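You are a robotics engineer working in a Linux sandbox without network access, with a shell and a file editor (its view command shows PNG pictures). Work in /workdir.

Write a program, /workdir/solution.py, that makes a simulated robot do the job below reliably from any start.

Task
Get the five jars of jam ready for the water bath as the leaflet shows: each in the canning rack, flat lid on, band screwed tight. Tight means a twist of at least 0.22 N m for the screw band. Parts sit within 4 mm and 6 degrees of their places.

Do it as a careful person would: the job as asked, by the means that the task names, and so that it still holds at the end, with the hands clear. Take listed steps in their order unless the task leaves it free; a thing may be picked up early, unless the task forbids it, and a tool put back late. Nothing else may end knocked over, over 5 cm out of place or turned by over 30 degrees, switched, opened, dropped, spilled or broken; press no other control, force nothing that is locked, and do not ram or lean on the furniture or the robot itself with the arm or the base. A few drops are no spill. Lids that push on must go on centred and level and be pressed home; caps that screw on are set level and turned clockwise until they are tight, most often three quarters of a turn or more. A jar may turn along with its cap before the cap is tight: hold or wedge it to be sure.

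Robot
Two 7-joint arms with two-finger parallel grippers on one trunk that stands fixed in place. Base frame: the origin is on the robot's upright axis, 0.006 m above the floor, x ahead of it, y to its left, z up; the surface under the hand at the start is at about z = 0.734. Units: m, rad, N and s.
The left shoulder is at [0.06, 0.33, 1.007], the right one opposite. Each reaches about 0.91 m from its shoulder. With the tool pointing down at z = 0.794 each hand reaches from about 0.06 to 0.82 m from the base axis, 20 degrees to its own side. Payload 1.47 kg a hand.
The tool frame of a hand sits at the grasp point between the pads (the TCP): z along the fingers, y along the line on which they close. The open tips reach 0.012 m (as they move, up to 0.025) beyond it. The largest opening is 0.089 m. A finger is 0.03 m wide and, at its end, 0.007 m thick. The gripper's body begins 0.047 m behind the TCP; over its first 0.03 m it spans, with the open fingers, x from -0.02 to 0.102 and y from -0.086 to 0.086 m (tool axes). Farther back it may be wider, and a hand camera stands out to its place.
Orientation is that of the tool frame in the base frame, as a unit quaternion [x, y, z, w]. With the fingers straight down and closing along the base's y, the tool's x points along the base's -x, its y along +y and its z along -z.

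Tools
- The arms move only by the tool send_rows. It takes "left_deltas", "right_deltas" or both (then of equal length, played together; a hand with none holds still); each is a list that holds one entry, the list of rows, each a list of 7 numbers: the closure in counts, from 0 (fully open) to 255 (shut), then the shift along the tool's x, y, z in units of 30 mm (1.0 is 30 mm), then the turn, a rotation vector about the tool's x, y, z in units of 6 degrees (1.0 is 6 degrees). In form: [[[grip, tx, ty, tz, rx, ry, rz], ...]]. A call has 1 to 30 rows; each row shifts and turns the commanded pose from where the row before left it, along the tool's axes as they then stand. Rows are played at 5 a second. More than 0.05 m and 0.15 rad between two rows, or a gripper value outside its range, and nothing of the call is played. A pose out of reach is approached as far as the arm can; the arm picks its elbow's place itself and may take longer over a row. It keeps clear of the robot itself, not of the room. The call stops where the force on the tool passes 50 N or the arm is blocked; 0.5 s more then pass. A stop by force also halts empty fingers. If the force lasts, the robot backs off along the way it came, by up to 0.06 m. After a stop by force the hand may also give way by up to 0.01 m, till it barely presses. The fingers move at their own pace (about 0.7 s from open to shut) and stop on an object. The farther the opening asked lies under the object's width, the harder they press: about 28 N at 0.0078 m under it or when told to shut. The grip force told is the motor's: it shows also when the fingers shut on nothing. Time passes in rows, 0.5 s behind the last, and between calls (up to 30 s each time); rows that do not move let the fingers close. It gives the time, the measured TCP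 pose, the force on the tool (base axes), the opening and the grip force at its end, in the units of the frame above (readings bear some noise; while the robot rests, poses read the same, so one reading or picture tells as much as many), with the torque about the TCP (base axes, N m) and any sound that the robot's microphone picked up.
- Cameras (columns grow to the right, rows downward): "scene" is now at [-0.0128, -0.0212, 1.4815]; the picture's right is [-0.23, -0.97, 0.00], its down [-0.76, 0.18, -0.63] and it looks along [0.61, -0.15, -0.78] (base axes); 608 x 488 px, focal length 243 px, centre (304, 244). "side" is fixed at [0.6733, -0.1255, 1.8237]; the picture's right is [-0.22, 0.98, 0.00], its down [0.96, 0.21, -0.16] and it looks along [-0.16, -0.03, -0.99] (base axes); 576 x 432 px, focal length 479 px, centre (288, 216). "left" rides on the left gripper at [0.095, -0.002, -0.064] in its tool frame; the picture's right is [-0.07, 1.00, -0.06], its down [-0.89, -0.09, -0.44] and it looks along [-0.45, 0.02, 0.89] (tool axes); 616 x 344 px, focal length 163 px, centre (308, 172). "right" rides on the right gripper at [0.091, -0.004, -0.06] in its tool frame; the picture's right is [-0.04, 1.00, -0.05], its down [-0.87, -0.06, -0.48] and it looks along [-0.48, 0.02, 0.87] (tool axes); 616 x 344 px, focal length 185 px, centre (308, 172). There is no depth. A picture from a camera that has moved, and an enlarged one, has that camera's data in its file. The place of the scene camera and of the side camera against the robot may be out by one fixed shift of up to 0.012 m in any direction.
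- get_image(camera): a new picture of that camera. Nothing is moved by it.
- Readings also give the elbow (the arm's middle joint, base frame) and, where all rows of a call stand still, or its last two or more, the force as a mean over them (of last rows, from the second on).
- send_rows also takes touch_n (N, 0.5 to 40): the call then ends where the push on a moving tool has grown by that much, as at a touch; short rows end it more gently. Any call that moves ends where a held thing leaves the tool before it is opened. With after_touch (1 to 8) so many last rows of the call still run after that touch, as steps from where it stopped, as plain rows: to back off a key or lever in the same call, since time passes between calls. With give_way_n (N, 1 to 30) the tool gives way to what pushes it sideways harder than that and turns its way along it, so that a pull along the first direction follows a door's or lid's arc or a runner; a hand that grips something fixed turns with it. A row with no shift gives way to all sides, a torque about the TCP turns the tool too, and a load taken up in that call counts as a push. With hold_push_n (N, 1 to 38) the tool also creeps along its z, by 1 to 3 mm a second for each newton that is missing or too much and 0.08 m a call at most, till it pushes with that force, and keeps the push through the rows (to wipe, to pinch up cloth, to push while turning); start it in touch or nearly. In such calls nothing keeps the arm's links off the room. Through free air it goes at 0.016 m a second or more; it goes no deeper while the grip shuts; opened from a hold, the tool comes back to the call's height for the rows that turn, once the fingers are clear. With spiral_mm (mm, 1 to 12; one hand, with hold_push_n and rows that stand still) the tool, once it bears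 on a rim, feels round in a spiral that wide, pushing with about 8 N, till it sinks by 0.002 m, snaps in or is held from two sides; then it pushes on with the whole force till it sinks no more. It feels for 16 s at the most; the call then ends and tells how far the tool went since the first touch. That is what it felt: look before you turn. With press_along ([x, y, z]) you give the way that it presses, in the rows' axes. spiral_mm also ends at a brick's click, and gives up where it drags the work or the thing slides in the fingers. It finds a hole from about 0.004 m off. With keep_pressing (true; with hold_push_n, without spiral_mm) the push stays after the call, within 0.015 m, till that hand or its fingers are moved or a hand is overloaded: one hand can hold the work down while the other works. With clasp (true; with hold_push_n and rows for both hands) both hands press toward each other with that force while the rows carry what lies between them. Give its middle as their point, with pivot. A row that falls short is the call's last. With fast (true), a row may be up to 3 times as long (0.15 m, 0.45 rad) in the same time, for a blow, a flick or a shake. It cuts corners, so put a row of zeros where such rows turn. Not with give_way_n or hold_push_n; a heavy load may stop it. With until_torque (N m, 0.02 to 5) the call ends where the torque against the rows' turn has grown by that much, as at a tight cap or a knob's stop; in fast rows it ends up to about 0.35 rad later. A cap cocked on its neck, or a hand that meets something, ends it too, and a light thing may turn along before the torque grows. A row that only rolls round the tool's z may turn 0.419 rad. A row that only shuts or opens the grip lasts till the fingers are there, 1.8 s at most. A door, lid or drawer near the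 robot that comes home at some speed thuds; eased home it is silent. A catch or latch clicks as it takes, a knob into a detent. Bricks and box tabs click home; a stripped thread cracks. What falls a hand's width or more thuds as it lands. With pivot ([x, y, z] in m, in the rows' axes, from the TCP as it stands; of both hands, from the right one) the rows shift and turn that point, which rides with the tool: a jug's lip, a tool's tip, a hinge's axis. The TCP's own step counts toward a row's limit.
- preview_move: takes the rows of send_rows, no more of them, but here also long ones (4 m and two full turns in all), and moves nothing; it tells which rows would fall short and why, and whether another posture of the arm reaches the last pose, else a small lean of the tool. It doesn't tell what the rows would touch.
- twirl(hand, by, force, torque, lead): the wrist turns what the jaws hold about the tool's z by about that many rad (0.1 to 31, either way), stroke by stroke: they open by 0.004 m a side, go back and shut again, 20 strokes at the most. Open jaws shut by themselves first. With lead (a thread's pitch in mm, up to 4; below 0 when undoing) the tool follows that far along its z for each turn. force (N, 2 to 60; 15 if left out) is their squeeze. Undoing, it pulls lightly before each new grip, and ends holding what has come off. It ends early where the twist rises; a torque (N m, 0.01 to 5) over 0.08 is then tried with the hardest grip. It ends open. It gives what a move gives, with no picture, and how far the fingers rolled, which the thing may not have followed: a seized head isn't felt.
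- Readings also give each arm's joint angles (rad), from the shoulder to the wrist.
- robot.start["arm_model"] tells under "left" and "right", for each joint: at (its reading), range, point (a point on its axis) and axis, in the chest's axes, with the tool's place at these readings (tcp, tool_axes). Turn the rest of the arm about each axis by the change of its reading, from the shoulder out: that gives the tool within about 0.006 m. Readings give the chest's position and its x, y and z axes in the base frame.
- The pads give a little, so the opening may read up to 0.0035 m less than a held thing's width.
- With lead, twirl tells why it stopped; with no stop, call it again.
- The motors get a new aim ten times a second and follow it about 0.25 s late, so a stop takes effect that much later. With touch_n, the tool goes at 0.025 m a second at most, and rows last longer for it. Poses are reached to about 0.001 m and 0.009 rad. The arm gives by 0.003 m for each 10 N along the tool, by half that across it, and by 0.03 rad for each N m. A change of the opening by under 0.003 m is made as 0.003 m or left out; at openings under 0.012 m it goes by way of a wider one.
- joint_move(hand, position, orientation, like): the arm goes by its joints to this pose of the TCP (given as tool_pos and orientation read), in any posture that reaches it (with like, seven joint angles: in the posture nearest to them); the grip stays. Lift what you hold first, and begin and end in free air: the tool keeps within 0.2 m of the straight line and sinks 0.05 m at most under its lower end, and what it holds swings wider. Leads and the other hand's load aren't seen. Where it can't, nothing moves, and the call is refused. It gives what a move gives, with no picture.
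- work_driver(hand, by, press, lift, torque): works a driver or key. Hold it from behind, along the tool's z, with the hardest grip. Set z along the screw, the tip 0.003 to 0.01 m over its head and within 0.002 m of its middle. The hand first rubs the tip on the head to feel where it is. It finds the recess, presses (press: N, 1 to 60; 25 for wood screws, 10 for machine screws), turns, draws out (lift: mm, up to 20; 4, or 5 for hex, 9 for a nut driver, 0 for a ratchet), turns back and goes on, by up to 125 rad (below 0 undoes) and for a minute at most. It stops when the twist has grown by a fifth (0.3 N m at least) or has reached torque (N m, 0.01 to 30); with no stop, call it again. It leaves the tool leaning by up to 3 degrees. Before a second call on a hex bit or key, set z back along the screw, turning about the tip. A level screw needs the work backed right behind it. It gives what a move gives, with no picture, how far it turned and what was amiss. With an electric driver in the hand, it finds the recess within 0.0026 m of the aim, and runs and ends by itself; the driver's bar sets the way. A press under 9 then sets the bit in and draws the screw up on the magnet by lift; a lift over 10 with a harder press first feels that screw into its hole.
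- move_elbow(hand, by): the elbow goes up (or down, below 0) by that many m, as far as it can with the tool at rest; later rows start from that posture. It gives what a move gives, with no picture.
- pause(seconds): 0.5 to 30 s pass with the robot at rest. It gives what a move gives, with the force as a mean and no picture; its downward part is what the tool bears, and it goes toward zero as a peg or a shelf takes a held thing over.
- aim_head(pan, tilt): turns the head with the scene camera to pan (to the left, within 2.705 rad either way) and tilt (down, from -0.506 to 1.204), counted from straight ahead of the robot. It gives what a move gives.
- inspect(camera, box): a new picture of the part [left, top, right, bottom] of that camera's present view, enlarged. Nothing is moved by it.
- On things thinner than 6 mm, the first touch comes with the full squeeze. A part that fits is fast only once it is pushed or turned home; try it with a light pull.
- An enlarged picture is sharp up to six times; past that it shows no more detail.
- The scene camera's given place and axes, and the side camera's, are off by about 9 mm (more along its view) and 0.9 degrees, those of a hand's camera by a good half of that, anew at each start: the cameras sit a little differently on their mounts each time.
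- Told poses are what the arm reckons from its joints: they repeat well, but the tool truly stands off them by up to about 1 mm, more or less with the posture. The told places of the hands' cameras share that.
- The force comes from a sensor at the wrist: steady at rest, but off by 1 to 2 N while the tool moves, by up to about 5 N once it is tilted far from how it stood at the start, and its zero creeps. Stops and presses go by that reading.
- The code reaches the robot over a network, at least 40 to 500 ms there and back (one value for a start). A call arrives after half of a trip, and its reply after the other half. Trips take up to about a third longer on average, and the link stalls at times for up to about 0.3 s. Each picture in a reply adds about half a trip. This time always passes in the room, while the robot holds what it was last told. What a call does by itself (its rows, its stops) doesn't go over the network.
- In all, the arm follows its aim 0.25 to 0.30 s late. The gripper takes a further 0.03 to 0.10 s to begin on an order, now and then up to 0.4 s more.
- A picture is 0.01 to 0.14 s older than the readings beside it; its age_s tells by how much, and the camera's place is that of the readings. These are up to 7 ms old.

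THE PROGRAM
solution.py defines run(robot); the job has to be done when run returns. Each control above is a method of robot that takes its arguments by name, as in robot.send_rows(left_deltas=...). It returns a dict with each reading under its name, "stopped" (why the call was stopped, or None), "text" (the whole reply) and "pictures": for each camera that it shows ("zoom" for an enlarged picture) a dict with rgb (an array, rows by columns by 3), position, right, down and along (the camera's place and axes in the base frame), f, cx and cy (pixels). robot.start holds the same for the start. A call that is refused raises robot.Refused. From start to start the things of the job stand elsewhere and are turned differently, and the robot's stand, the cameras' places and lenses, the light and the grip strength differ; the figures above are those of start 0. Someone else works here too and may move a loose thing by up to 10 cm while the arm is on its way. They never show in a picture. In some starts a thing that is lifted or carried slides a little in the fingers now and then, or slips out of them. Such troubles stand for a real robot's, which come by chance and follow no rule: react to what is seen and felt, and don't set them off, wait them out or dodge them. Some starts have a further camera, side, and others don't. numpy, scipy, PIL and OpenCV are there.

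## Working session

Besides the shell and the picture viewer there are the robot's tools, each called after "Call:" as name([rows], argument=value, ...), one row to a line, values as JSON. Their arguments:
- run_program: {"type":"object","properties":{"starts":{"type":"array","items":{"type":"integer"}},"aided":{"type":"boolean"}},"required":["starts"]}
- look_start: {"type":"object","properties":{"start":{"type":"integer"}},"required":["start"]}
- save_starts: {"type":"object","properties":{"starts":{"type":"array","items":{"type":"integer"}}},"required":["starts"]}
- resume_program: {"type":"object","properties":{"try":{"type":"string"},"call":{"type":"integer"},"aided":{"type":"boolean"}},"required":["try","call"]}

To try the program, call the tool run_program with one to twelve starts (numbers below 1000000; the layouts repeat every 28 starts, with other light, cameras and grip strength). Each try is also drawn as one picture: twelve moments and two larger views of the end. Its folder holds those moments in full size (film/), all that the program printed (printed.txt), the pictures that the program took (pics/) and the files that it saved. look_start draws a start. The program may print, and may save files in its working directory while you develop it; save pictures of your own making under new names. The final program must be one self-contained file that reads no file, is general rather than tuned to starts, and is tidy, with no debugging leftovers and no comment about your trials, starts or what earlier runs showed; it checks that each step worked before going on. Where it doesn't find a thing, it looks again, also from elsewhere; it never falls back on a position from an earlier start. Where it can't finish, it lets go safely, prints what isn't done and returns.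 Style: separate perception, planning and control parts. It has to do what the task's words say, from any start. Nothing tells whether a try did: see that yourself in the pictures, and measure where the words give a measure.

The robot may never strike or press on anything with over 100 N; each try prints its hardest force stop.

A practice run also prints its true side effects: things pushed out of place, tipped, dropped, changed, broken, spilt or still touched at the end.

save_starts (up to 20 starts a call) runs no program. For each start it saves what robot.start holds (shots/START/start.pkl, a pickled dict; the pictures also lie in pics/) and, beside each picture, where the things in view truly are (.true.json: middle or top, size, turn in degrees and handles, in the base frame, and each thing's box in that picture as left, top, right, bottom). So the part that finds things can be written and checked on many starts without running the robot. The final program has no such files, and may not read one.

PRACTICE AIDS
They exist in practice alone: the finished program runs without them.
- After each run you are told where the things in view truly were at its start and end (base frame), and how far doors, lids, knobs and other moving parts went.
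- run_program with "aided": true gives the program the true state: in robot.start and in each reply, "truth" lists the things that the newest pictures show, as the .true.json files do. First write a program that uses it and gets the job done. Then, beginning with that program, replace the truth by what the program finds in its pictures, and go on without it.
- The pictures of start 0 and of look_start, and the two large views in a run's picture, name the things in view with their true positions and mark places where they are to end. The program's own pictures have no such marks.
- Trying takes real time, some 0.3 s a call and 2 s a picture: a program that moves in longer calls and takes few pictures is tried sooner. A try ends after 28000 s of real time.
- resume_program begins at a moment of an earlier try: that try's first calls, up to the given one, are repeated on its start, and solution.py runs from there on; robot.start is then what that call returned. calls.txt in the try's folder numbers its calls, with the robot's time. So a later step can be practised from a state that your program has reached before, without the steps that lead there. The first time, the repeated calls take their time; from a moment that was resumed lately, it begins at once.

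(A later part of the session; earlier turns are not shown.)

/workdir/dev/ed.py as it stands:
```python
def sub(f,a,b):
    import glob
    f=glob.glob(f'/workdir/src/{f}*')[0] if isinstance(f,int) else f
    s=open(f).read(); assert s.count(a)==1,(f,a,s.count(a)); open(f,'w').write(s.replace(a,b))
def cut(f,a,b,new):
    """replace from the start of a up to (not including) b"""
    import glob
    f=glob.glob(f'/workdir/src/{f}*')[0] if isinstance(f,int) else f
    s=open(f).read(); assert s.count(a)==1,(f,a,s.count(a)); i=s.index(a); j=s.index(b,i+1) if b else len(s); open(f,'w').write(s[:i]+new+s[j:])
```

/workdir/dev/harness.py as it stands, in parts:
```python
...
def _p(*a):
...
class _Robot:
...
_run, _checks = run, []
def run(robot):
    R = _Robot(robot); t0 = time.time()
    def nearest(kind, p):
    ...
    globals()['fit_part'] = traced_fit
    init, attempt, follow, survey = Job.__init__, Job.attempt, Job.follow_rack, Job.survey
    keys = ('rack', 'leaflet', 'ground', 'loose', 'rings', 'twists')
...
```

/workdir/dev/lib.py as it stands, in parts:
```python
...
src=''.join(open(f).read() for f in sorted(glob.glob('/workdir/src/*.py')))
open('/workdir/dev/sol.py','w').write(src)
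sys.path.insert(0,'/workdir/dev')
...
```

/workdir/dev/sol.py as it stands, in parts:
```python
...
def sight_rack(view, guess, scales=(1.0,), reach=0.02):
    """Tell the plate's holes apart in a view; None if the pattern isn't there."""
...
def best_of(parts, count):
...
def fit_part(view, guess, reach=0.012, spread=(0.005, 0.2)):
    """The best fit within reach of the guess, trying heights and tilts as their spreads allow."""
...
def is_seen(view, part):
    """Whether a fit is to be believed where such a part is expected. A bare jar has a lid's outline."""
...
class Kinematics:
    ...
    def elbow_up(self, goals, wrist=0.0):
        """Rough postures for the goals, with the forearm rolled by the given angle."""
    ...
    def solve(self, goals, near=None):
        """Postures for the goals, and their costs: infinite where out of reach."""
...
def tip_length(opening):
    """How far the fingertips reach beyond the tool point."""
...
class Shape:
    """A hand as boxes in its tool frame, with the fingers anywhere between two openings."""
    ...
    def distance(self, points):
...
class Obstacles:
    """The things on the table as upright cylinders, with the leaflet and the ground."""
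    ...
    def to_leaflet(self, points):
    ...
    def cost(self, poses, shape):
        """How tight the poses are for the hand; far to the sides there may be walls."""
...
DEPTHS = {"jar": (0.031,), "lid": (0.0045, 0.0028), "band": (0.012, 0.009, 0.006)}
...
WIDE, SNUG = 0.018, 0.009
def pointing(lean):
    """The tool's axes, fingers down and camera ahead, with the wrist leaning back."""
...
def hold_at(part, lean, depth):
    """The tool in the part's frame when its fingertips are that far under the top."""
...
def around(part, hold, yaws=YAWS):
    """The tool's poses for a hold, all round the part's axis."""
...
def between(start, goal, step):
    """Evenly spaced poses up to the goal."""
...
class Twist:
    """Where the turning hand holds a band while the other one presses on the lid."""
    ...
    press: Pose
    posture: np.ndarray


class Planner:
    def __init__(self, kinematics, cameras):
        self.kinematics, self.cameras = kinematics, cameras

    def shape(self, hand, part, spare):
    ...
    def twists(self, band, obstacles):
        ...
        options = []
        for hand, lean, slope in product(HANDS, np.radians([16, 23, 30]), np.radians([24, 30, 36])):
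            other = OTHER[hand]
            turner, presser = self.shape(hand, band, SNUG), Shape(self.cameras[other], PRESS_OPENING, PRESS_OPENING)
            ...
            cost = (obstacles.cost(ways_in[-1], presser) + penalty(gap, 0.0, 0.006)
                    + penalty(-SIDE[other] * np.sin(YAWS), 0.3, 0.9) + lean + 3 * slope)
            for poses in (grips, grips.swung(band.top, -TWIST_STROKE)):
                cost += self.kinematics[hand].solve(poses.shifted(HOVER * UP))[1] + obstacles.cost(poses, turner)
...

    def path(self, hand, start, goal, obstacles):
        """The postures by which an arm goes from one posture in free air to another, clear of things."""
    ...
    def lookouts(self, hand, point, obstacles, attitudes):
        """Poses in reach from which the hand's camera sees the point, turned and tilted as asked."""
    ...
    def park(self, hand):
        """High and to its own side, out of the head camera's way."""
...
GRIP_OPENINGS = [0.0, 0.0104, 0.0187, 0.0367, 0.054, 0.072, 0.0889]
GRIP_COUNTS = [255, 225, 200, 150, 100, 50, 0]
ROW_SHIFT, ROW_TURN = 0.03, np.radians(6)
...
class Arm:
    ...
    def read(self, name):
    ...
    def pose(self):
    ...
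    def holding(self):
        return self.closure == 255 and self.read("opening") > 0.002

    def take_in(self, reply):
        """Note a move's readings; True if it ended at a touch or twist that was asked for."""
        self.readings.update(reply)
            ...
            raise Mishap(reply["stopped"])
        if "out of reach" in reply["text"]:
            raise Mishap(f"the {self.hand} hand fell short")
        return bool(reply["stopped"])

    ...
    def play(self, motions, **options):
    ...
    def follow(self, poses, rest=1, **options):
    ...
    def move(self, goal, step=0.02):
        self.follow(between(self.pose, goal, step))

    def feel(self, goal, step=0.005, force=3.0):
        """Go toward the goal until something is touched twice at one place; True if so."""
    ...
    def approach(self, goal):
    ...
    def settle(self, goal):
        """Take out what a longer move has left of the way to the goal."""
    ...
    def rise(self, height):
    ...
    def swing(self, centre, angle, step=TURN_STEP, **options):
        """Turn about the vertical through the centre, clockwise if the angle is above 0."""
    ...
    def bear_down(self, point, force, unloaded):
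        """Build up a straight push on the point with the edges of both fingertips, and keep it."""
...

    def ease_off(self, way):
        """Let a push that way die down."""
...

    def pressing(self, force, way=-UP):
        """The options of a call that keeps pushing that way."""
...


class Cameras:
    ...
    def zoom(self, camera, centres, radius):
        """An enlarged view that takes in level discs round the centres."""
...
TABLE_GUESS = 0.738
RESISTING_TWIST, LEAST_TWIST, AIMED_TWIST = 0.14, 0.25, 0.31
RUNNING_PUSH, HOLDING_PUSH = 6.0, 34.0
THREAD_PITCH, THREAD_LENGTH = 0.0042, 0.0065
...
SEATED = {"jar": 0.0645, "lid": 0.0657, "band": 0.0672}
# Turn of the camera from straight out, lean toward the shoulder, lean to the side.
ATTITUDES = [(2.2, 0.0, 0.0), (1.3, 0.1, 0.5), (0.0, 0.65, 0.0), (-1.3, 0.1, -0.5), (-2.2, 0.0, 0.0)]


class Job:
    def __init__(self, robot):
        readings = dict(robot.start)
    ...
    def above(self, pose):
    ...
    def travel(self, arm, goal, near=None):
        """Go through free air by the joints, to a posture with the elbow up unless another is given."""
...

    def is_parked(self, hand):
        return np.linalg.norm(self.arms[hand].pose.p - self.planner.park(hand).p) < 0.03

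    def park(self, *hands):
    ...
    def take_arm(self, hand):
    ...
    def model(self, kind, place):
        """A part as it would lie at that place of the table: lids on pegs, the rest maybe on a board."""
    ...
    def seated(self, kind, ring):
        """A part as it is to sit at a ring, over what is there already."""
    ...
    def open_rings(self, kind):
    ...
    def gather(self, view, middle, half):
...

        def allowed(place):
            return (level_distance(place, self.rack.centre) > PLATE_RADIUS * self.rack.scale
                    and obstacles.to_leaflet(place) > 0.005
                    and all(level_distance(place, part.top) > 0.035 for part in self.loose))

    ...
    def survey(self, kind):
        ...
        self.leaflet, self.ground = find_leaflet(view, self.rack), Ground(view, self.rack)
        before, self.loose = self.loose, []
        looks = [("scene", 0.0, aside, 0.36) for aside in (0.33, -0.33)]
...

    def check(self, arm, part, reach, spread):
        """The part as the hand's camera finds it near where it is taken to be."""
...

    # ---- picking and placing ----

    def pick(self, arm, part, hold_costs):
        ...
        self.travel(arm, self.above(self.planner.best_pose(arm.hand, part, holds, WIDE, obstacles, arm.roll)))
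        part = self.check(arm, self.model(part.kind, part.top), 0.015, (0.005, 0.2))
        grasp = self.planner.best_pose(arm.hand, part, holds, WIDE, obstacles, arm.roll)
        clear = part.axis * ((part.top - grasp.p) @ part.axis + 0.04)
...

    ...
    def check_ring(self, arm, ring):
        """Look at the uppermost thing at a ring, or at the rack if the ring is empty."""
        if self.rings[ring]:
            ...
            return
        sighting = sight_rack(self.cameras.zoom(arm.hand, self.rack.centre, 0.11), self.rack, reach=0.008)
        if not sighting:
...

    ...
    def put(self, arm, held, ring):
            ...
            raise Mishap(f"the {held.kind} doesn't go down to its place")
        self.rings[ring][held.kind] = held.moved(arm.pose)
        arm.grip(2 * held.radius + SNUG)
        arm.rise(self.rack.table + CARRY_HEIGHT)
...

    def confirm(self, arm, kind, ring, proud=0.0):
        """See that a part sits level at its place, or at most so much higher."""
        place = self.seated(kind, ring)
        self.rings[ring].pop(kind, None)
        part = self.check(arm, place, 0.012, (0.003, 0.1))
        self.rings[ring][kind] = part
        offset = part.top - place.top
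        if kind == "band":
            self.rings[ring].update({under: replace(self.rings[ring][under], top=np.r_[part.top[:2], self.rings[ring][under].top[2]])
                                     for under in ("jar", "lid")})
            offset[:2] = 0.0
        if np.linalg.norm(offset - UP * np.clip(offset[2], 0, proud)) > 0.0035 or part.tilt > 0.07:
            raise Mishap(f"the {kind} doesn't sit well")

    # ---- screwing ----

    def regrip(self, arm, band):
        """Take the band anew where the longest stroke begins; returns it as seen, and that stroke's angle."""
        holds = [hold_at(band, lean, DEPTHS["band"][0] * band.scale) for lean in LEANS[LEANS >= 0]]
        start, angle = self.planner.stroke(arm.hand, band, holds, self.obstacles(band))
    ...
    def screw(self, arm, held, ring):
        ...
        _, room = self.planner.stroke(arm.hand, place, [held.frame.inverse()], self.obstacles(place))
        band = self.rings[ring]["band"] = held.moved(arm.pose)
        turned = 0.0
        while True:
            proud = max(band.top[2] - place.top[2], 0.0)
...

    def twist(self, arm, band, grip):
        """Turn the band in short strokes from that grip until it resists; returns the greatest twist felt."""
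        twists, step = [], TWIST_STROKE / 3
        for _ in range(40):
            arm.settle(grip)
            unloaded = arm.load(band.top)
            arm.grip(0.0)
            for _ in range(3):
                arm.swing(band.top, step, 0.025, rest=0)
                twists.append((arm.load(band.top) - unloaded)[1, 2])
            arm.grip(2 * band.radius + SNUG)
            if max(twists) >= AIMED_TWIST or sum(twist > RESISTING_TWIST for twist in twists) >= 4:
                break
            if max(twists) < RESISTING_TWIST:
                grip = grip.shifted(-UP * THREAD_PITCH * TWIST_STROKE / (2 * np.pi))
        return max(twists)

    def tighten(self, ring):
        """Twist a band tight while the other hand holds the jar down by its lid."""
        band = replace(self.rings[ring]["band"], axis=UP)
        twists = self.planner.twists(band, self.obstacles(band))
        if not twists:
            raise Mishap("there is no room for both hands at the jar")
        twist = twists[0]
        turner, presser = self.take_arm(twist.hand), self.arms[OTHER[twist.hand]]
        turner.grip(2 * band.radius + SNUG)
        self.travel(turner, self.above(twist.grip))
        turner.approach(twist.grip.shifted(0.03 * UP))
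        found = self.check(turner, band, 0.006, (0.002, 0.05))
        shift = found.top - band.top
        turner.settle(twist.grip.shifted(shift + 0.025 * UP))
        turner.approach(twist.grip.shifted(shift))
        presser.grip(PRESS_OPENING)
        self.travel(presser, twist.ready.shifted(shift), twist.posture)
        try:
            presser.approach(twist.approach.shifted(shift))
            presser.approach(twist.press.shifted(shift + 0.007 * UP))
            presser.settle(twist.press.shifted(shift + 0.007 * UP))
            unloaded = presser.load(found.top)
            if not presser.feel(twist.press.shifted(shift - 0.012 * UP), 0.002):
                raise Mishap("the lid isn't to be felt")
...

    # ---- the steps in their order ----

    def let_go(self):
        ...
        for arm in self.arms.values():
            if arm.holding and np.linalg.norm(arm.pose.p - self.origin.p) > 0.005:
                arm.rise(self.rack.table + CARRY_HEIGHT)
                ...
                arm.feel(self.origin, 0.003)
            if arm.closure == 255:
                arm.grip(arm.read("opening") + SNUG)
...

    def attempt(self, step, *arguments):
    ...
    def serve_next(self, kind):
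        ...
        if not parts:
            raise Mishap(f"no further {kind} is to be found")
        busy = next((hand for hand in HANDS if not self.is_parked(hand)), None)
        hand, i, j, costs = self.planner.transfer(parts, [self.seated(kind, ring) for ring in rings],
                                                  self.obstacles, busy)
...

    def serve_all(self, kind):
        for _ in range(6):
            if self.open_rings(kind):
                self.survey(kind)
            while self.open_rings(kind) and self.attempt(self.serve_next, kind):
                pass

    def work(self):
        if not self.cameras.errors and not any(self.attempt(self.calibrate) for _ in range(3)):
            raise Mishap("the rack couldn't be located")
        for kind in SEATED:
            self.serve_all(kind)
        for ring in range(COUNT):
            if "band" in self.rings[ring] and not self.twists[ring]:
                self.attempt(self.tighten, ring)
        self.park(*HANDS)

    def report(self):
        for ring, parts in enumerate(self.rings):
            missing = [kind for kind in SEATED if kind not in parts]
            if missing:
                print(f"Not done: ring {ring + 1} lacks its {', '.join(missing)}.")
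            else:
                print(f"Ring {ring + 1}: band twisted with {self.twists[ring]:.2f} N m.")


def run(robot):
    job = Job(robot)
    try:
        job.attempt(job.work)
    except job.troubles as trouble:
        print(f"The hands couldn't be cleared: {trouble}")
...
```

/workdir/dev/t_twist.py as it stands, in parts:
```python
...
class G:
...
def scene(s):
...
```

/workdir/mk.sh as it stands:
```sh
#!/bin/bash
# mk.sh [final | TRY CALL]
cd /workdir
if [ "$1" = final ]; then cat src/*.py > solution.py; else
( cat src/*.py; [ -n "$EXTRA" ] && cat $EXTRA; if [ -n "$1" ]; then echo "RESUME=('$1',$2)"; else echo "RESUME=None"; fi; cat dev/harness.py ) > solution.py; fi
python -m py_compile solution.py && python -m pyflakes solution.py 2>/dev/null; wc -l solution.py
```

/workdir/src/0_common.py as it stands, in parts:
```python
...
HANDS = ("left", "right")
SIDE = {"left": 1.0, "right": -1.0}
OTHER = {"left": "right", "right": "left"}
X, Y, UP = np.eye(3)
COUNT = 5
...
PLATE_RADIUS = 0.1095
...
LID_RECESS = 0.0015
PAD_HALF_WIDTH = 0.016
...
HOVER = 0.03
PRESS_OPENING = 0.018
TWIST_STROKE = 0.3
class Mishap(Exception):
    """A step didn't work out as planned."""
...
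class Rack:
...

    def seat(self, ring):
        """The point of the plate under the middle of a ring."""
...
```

```bash
cd /workdir && cat > dev/t_twist2.py <<'E'
from t_twist import *
rack,P,leaf=scene(int(sys.argv[1])); sc=rack.scale
parts=[Part(k,rack.seat(r)+UP*h*sc,UP,sc) for r in range(5) for k,h in (('jar',.0645),('band',.0675))]
band=parts[1+2*int(sys.argv[2])]
obstacles=Obstacles(rack,[p for p in parts if level_distance(p.top,band.top)>0.01],leaf,G(rack.table))
self=P
print(band.top, self.kinematics['left'].length, self.kinematics['left'].shoulder, self.kinematics['left'].low, self.kinematics['left'].high)
for hand, lean, slope in product(HANDS, np.radians([16, 23, 30]), np.radians([24,30])):
    other = OTHER[hand]
    turner, presser = self.shape(hand, band, SNUG), Shape(self.cameras[other], PRESS_OPENING, PRESS_OPENING)
    hold = hold_at(band, -lean, DEPTHS["band"][0] * band.scale)
    R = pointing(np.pi / 2 - slope)
    touch = Pose(-UP * LID_RECESS * band.scale - R @ [-PAD_HALF_WIDTH, 0, tip_length(PRESS_OPENING)], R)
    gaps = [turner.distance((hold.swung(UP, swing).inverse() @ touch).apply(presser.points)) for swing in (0,.15,.25,.35,.45)]
    print(hand,np.degrees([lean,slope]),'gaps',np.array(gaps)*1000)
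    if gaps[1]<0: continue
    yaws=np.radians(np.arange(60,121,10))*-SIDE[other]
    grips = around(band, hold, yaws + TWIST_STROKE / 2)
    ways_in = [around(band, touch.shifted(-back * X + up * UP),yaws) for back, up in ((0.10, 0.08), (0.04, 0.02), (0.0, 0.0))]
    print('  obs',obstacles.cost(ways_in[-1], presser),'leaf',obstacles.to_leaflet(ways_in[-1].apply(presser.points)).min(1)*100)
    print('  turner',self.kinematics[hand].solve(grips.shifted(HOVER*UP))[1],obstacles.cost(grips,turner))
    print('  presser',*[self.kinematics[other].solve(p, self.kinematics[other].elbow_up(p, 0.9))[1] for p in ways_in[::-2]])
E
python dev/t_twist2.py 6 0;
```

```text
[ 0.72 -0.01  0.83] 0.6487740357418154 [0.06 0.33 1.01] [-3.05 -2.02 -3.05 -0.05 -3.05 -1.66 -3.05] [3.05 2.06 3.05 3.16 3.05 3.11 3.05]
left [16. 24.] gaps [ 5.52  2.51  0.22 -2.27 -3.52]
  obs [ inf  inf 0.43 0.01 0.01 0.01 0.  ] leaf [13.2  12.75 11.49 10.34  9.27  6.53  2.64]
  turner [ inf  inf  inf  inf 0.64 0.49 0.77] [0. 0. 0. 0. 0. 0. 0.]
  presser [0.04 0.   0.   0.09  inf  inf  inf] [0.   0.   0.   0.02  inf  inf  inf]
left [16. 30.] gaps [-3.12 -5.18 -7.42 -6.09 -4.66]
left [23. 24.] gaps [7.97 6.6  5.97 3.97 3.1 ]
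  obs [ inf  inf 0.43 0.01 0.01 0.01 0.  ] leaf [13.2  12.75 11.49 10.34  9.27  6.53  2.64]
  turner [ inf  inf  inf 0.45 0.12 0.03 0.33] [0.01 0.   0.   0.   0.   0.   0.  ]
  presser [0.04 0.   0.   0.09  inf  inf  inf] [0.   0.   0.   0.02  inf  inf  inf]
left [23. 30.] gaps [7.97 6.3  4.38 2.39 0.37]
  obs [0.01 0.01 0.01 0.   0.   0.   0.  ] leaf [13.2  13.03 11.79 10.67  9.69  7.84  4.46]
  turner [ inf  inf  inf 0.45 0.12 0.03 0.33] [0.01 0.   0.   0.   0.   0.   0.  ]
  presser [0.   0.   0.   0.08  inf  inf  inf] [0.   0.   0.   0.02  inf  inf  inf]
left [30. 24.] gaps [7.97 7.01 5.99 5.35 3.44]
  obs [ inf  inf 0.43 0.01 0.01 0.01 0.  ] leaf [13.2  12.75 11.49 10.34  9.27  6.53  2.64]
  turner [ inf  inf 0.67 0.13 0.   0.   0.1 ] [0.11 0.   0.   0.   0.88 0.61 1.03]
  presser [0.04 0.   0.   0.09  inf  inf  inf] [0.   0.   0.   0.02  inf  inf  inf]
left [30. 30.] gaps [7.97 7.02 6.32 5.42 3.95]
  obs [0.01 0.01 0.01 0.   0.   0.   0.  ] leaf [13.2  13.03 11.79 10.67  9.69  7.84  4.46]
  turner [ inf  inf 0.67 0.13 0.   0.   0.1 ] [0.11 0.   0.   0.   0.88 0.61 1.03]
  presser [0.   0.   0.   0.08  inf  inf  inf] [0.   0.   0.   0.02  inf  inf  inf]
right [16. 24.] gaps [ 5.52  2.51  0.22 -2.27 -3.52]
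  obs [ inf  inf  inf 0.43 0.01 0.01 1.67] leaf [13.12 11.98 10.78  9.72  7.77  4.64  1.15]
  turner [ inf  inf  inf  inf 0.99 0.56 0.27] [0.   0.03 0.   0.   0.   0.   0.  ]
  presser [0.04 0.   0.   0.14  inf  inf  inf] [0.   0.   0.   0.02  inf  inf  inf]
right [16. 30.] gaps [-3.12 -5.18 -7.42 -6.09 -4.66]
right [23. 24.] gaps [7.97 6.6  5.97 3.97 3.1 ]
  obs [ inf  inf  inf 0.43 0.01 0.01 1.67] leaf [13.12 11.98 10.78  9.72  7.77  4.64  1.15]
  turner [ inf  inf  inf  inf 0.55 0.15 0.01] [0.   0.09 0.01 0.   0.   0.   0.  ]
  presser [0.04 0.   0.   0.14  inf  inf  inf] [0.   0.   0.   0.02  inf  inf  inf]
right [23. 30.] gaps [7.97 6.3  4.38 2.39 0.37]
  obs [0.01 0.01 0.01 0.01 0.   0.   0.  ] leaf [13.12 12.28 11.1  10.06  8.76  6.13  2.56]
  turner [ inf  inf  inf  inf 0.55 0.15 0.01] [0.   0.09 0.01 0.   0.   0.   0.  ]
  presser [0.   0.   0.   0.14  inf  inf  inf] [0.   0.   0.   0.03  inf  inf  inf]
right [30. 24.] gaps [7.97 7.01 5.99 5.35 3.44]
  obs [ inf  inf  inf 0.43 0.01 0.01 1.67] leaf [13.12 11.98 10.78  9.72  7.77  4.64  1.15]
  turner [ inf  inf  inf  inf 0.28 0.01 0.  ] [0.   0.16 0.1  0.09 0.   0.   0.11]
  presser [0.04 0.   0.   0.14  inf  inf  inf] [0.   0.   0.   0.02  inf  inf  inf]
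right [30. 30.] gaps [7.97 7.02 6.32 5.42 3.95]
  obs [0.01 0.01 0.01 0.01 0.   0.   0.  ] leaf [13.12 12.28 11.1  10.06  8.76  6.13  2.56]
  turner [ inf  inf  inf  inf 0.28 0.01 0.  ] [0.   0.16 0.1  0.09 0.   0.   0.11]
  presser [0.   0.   0.   0.14  inf  inf  inf] [0.   0.   0.   0.03  inf  inf  inf]
```

```bash
cd /workdir && cat > /tmp/e2.py <<'E'
import sys; sys.path.insert(0,'/workdir/dev')
from ed import *
sub(3,"""        for hand, lean, slope in product(HANDS, np.radians([16, 23, 30]), np.radians([24, 30, 36])):
""","""        for hand, lean, slope, skew in product(HANDS, *np.radians([[16, 23, 30], [24, 30, 36], [0, -10, 10]])):
""")
sub(3,"""            hold = hold_at(band, -lean, DEPTHS["band"][0] * band.scale)
            R = pointing(np.pi""","""            hold = hold_at(band, -lean, DEPTHS["band"][0] * band.scale).swung(UP, skew)
            R = pointing(np.pi""")
sub(3,"+ lean + 3 * slope)\n","+ lean + 3 * slope + 2 * abs(skew))\n")
E
python /tmp/e2.py && python dev/t_twist.py 0 4 6 11 13 15; python dev/t_twist2.py 0 4 | tail -22
```

```text
== 0 [ 0.6  -0.2   0.74] 1.0 0.095 6.0
   | 0.67 r n48 A99 l-23 e24 | 0.61 r n78 A89 l-23 e24 | 0.54 r n182 A70 l-23 e24 | 0.54 r n99 A70 l-23 e30 | 0.62 r n18 A89 l-23 e30 | t6.7
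== 4 [ 0.55 -0.2   0.75] 0.95 0.056 1.0
   | 0.61 r n91 A89 l-16 e24 | 0.56 r n111 A80 l-16 e24 | 0.49 r n200 A59 l-16 e24 | 0.50 r n114 A70 l-23 e30 | 0.57 r n27 A89 l-23 e30 | t6.8
== 6 [ 0.64 -0.01  0.76] 1.1 0.078 3.0
   | 0.72 r n10 A89 l-30 e30 | 0.67 l n70 A-90 l-23 e30 | 0.58 r n142 A80 l-23 e24 | 0.58 l n158 A-80 l-23 e24 | 0.66 r n86 A89 l-23 e30 | t6.2
== 11 [0.62 0.04 0.75] 1.07 0.045 1.0
   | 0.70 l n70 A-90 l-23 e24 | 0.65 l n73 A-90 l-23 e30 | 0.57 r n152 A80 l-23 e24 | 0.56 l n180 A-70 l-23 e24 | 0.64 l n110 A-90 l-23 e24 | t6.8
== 13 [ 0.6  -0.18  0.75] 0.95 0.08 7.0
   | 0.66 r n42 A89 l-16 e24 | 0.64 r n104 A99 l-16 e24 | 0.56 r n146 A70 l-23 e24 | 0.53 r n167 A89 l-16 e24 | 0.59 r n27 A89 l-23 e30 | t6.8
== 15 [0.63 0.04 0.75] 1.1 0.087 3.0
   | 0.71 l n21 A-90 l-23 e24 | 0.66 l n69 A-90 l-23 e30 | 0.57 r n154 A80 l-23 e24 | 0.56 l n175 A-70 l-23 e24 | 0.64 l n114 A-80 l-16 e24 | t6.9
  presser [0.14 0.09 0.06 0.05 0.05 0.08 0.88] [0.01 0.01 0.   0.   0.25  inf  inf]
right [16. 24.] gaps [ 5.24  2.23 -0.06 -2.55 -3.52]
  obs [inf inf inf inf inf inf 1.6] leaf [18.25 16.98 15.82 14.79 12.23  8.35  4.3 ]
  turner [0. 0. 0. 0. 0. 0. 0.] [0.   0.   0.   0.   0.04 0.05 0.07]
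  presser [0.33 0.03 0.08 0.4   inf  inf  inf] [0.36 0.02 0.   0.   0.2   inf  inf]
right [16. 30.] gaps [-5.12 -5.68 -7.7  -6.09 -4.73]
right [23. 24.] gaps [5.3  3.93 3.31 1.43 0.43]
  obs [inf inf inf inf inf inf 1.6] leaf [18.25 16.98 15.82 14.79 12.23  8.35  4.3 ]
  turner [0. 0. 0. 0. 0. 0. 0.] [0.   0.   0.   0.   0.02 0.05 0.07]
  presser [0.33 0.03 0.08 0.4   inf  inf  inf] [0.36 0.02 0.   0.   0.2   inf  inf]
right [23. 30.] gaps [ 5.3   4.13  3.48  1.64 -0.02]
  obs [0.01 0.01 0.01 0.01 0.01 0.01 0.01] leaf [18.46 17.28 16.14 15.15 13.43 10.11  6.5 ]
  turner [0. 0. 0. 0. 0. 0. 0.] [0.   0.   0.   0.   0.02 0.05 0.07]
  presser [0.16 0.05 0.12 0.49  inf  inf  inf] [0.02 0.   0.   0.   0.25  inf  inf]
right [30. 24.] gaps [5.3  4.36 3.31 2.94 1.07]
  obs [inf inf inf inf inf inf 1.6] leaf [18.25 16.98 15.82 14.79 12.23  8.35  4.3 ]
  turner [0. 0. 0. 0. 0. 0. 0.] [0.   0.   0.   0.   0.   0.05 0.07]
  presser [0.33 0.03 0.08 0.4   inf  inf  inf] [0.36 0.02 0.   0.   0.2   inf  inf]
right [30. 30.] gaps [5.3  4.32 3.65 3.24 1.26]
  obs [0.01 0.01 0.01 0.01 0.01 0.01 0.01] leaf [18.46 17.28 16.14 15.15 13.43 10.11  6.5 ]
  turner [0. 0. 0. 0. 0. 0. 0.] [0.   0.   0.   0.   0.   0.05 0.07]
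  presser [0.16 0.05 0.12 0.49  inf  inf  inf] [0.02 0.   0.   0.   0.25  inf  inf]
```

```bash
cd /workdir && cat > /tmp/e3.py <<'E'
import sys; sys.path.insert(0,'/workdir/dev')
from ed import *
# ---- control
sub(4,"GRIP_COUNTS = [255, 225,","SHUT = 255\nGRIP_COUNTS = [SHUT, 225,")
sub(4,"self.closure == 255 and","self.closure == SHUT and")
cut(4,'''        """Note a move's readings;''','''        if "out of reach" in''','''        """Note a move's readings; True if it ended at a touch, or as open fingers came away from something."""
        self.readings.update(reply)
        reason = reply["stopped"]
        if reason and "asked" not in reason and (self.closure == SHUT or "left the tool" not in reason):
            raise Mishap(reason)
''')
sub(4,'''return bool(reply["stopped"])''','return bool(reason)')
sub(4,'''        self.follow(between(self.pose, goal, step))

''','''        for _ in range(3):
            if not self.follow(between(self.pose, goal, step)):
                break

''')
cut(4,"    def ease_off","    def pressing","")
# ---- job
sub(5,"RESISTING_TWIST, LEAST_TWIST, AIMED_TWIST = 0.14, 0.25, 0.31","RESISTING_TWIST, LEAST_TWIST, AIMED_TWIST = 0.14, 0.245, 0.29")
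sub(5,"""(-2.2, 0.0, 0.0)]
""","""(-2.2, 0.0, 0.0)]
SECOND_LOOKS = [(1.0, 0.1, 0.0), (-1.0, 0.1, 0.0)]
""")
sub(5,'''    def is_parked(self, hand):''','''    def drawn_in(self, arm, pose):
        """Above a pose and a little toward the shoulder, where the arm reaches more easily."""
        return self.above(pose.shifted(0.03 * unit(self.planner.kinematics[arm.hand].shoulder - pose.p)))

    def is_parked(self, hand):''')
cut(5,"    def check(self, arm","    # ---- picking",'''    def look(self, arm, part, reach, spread):
        """The part as the hand's camera finds it near where it is taken to be, or None."""
        view = self.cameras.zoom(arm.hand, [part.top, part.top - part.axis * part.height], part.radius + 0.025)
        found = fit_part(view, part, reach, spread)
        return found if is_seen(view, found) else None

    def check(self, arm, part, reach, spread):
        found = self.look(arm, part, reach, spread)
        if not found:
            raise Mishap(f"the {part.kind} isn't where it should be")
        return found

''')
sub(5,'''        def allowed(place):
            return (level_distance(place, self.rack.centre) > PLATE_RADIUS * self.rack.scale
                    and obstacles.to_leaflet(place) > 0.005
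''','''        def allowed(place):
            return (not self.rack.covers(place) and obstacles.to_leaflet(place) > 0.005
''')
sub(0,'''    def seat(self, ring):''','''    def covers(self, place):
        return level_distance(place, self.centre) < PLATE_RADIUS * self.scale

    def seat(self, ring):''')
sub(5,"before, self.loose = self.loose, []","before, self.loose = self.loose, [part for part in self.loose if self.rack.covers(part.top)]")
sub(5,'''        part = self.check(arm, self.model(part.kind, part.top), 0.015, (0.005, 0.2))
''','''        guess = part if self.rack.covers(part.top) else self.model(part.kind, part.top)
        part = self.check(arm, guess, 0.015, (0.005, 0.2))
''')
cut(5,'''        """Look at the uppermost thing''','''        sighting = sight_rack(self.cameras.zoom(arm.hand''','''        """Look at the uppermost thing at a ring, or else at the rack."""
        for kind, part in list(self.rings[ring].items())[-1:]:
            found = self.look(arm, part, 0.006, (0.002, 0.05))
            if found:
                self.rings[ring][kind] = found
                return
''')
sub(5,'''        self.rings[ring][held.kind] = held.moved(arm.pose)
''','''        self.rings[ring][held.kind], self.origin = held.moved(arm.pose), None
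''')
cut(5,"    def confirm(","    # ---- screwing",'''    def confirm(self, arm, kind, ring, proud=0.0):
        """See that a part sits level at its place, or at most so much higher; else it counts as loose again."""
        place, sightings = self.seated(kind, ring), []
        for lookout in [None, *self.planner.lookouts(arm.hand, place.top, self.obstacles(), SECOND_LOOKS)]:
            if lookout is not None:
                self.travel(arm, lookout)
            part = self.look(arm, place, 0.012, (0.003, 0.1))
            if part and sits_at(part, place, proud):
                self.rings[ring][kind] = part
                if kind == "band":
                    self.rings[ring] = {name: replace(under, top=np.r_[part.top[:2], under.top[2]])
                                        for name, under in self.rings[ring].items()}
                return
            sightings += filter(None, [part])
        del self.rings[ring][kind]
        self.loose += best_of(sightings, 1)
        raise Mishap(f"the {kind} doesn't sit well")

''')
sub(5,'''class Job:
''','''def sits_at(part, place, proud):
    """Whether a part sits level at its place. A band may have drawn its jar across the ring's play."""
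    aside, higher = level_distance(part.top, place.top), part.top[2] - place.top[2]
    return aside < (0.006 if part.kind == "band" else 0.0035) and -0.004 < higher < proud + 0.003 and part.tilt < 0.08


class Job:
''')
sub(5,'''        band = self.rings[ring]["band"] = held.moved(arm.pose)
        turned = 0.0
''','''        band, turned = held.moved(arm.pose), 0.0
        self.rings[ring]["band"], self.origin = band, None
''')
cut(5,"    def twist(self","    # ---- the steps",'''    def twist(self, arm, band, grip):
        """Turn the band in short strokes from that grip until it resists; returns the twist that it bore."""
        strokes = []
        for _ in range(40):
            arm.settle(grip)
            unloaded, twists = arm.load(band.top), []
            arm.grip(0.0)
            for _ in range(3):
                arm.swing(band.top, TWIST_STROKE / 3, 0.025, rest=0)
                twists.append((arm.load(band.top) - unloaded)[1, 2])
            arm.grip(2 * band.radius + SNUG)
            if strokes or max(twists) > RESISTING_TWIST:
                strokes.append(np.median(twists))
            else:
                grip = grip.shifted(-UP * THREAD_PITCH * TWIST_STROKE / (2 * np.pi))
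            if sum(twist > AIMED_TWIST for twist in strokes) >= 2 or len(strokes) >= 7:
                break
        return max(strokes, default=0.0)

    def hold_down(self, arm, twist, band, force):
        arm.approach(twist.approach)
        arm.approach(twist.press.shifted(0.007 * UP))
        arm.settle(twist.press.shifted(0.007 * UP))
        unloaded = arm.load(band.top)
        if not arm.feel(twist.press.shifted(-0.012 * UP), 0.002):
            raise Mishap("the lid isn't to be felt")
        arm.bear_down(band.top, force, unloaded)

    def tighten(self, ring, tries):
        """Twist a band tight while the other hand holds the jar down by its lid."""
        band = replace(self.rings[ring]["band"], axis=UP)
        twists = self.planner.twists(band, self.obstacles(band))
        if not twists:
            raise Mishap("there is no room for both hands at the jar")
        twist = twists[min(4 * tries, len(twists) // 2)]
        turner, presser = self.take_arm(twist.hand), self.arms[OTHER[twist.hand]]
        turner.grip(2 * band.radius + SNUG)
        self.travel(turner, self.drawn_in(turner, twist.grip))
        turner.approach(twist.grip.shifted(HOVER * UP))
        found = self.look(turner, band, 0.006, (0.002, 0.05)) or band
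        twist = twist.shifted(found.top - band.top)
        turner.settle(twist.grip.shifted(0.025 * UP))
        turner.approach(twist.grip)
        presser.grip(PRESS_OPENING)
        self.travel(presser, twist.ready, twist.posture)
        try:
            self.hold_down(presser, twist, found, HOLDING_PUSH - 2.0 * tries)
            self.twists[ring] = max(self.twists[ring], self.twist(turner, found, twist.grip))
        finally:
            turner.grip(2 * band.radius + SNUG)
            presser.move(presser.pose.shifted(0.018 * UP), 0.004)
            presser.move(twist.approach)
            presser.move(twist.ready)
            self.park(presser.hand)
            turner.rise(twist.grip.p[2] + HOVER)
            turner.move(self.drawn_in(turner, twist.grip))
        self.confirm(turner, "band", ring, THREAD_LENGTH if self.twists[ring] > RESISTING_TWIST else 0.0)

''')
sub(3,'''    posture: np.ndarray

''','''    posture: np.ndarray

    def shifted(self, shift):
        poses = (self.grip, self.ready, self.approach, self.press)
        return Twist(self.hand, *(pose.shifted(shift) for pose in poses), self.posture)

''')
sub(5,'''            if arm.holding and np.linalg.norm(arm.pose.p - self.origin.p) > 0.005:''','''            if arm.holding and self.origin is not None and np.linalg.norm(arm.pose.p - self.origin.p) > 0.005:''')
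sub(5,"if arm.closure == 255:","if arm.closure == SHUT:")
sub(5,'''            raise Mishap(f"no further {kind} is to be found")
''','''            raise Mishap(f"no further {kind} is to be found")
        parts = [part for part in parts if self.rack.covers(part.top) and part.failures < 2] or parts
''')
cut(5,"    def serve_all(","def run(",'''    def serve_all(self, kind):
        for _ in range(7):
            if self.open_rings(kind) and self.attempt(self.survey, kind):
                while self.open_rings(kind) and self.attempt(self.serve_next, kind):
                    pass

    def work(self):
        if not self.cameras.errors and not any(self.attempt(self.calibrate) for _ in range(3)):
            raise Mishap("the rack couldn't be located")
        for kind in SEATED:
            self.serve_all(kind)
        for tries, ring in product(range(3), range(COUNT)):
            if "band" in self.rings[ring] and self.twists[ring] < LEAST_TWIST:
                self.attempt(self.tighten, ring, tries)
                if "band" not in self.rings[ring]:
                    self.twists[ring] = 0.0
                    self.serve_all("band")
        self.park(*HANDS)

    def report(self):
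        for ring, (parts, twist) in enumerate(zip(self.rings, self.twists), 1):
            missing = [kind for kind in SEATED if kind not in parts]
            if missing:
                print(f"Not done: ring {ring} lacks its {', '.join(missing)}.")
            elif twist < LEAST_TWIST:
                print(f"Not done: the band at ring {ring} isn't surely tight; it bore {twist:.2f} N m.")
            else:
                print(f"Ring {ring} is ready; its band bore {twist:.2f} N m.")


''')
sub('/workdir/dev/harness.py','''    Job.__init__, Job.attempt,''','''    twist = Job.twist
    def traced_twist(s, arm, band, grip):
        log, grip0, load0 = [], arm.grip, arm.load
        def rel():
            if not R.start.get('truth'): return None
            rep = R.inspect(camera=arm.hand, box=[250, 100, 370, 300]); o = []
            for k in ('band', 'jar'):
                t = nearest(k, band.top); o.append(t['yaw'] if t and level_distance(t['centre'], band.top) < .02 else np.nan)
            return o[0], (o[1] - o[0]) % 360
        def load(p):
            v = load0(p); log.append((v[1, 2], s.arms[OTHER[arm.hand]].load(p)[1, 2], float(arm.read('grip_force')))); return v
        def grip_(o):
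            grip0(o)
            if o and log:
                a = np.array(log); log.clear()
                _p('   STROKE', ' '.join('%.2f' % t for t in a[1:, 0] - a[0, 0]), '| P', ' '.join('%.2f' % t for t in a[:, 1]), '| g', *a[1:, 2], '| band,rel', rel())
        _p('   STROKE start', rel())
        arm.grip, arm.load = grip_, load
        try: return twist(s, arm, band, grip)
        finally: del arm.grip, arm.load
    Job.twist = traced_twist
    Job.__init__, Job.attempt,''')
E
python /tmp/e3.py && ./mk.sh && python -c "
import sys; sys.path.insert(0,'dev'); import lib"
```

```text
1715 solution.py
```

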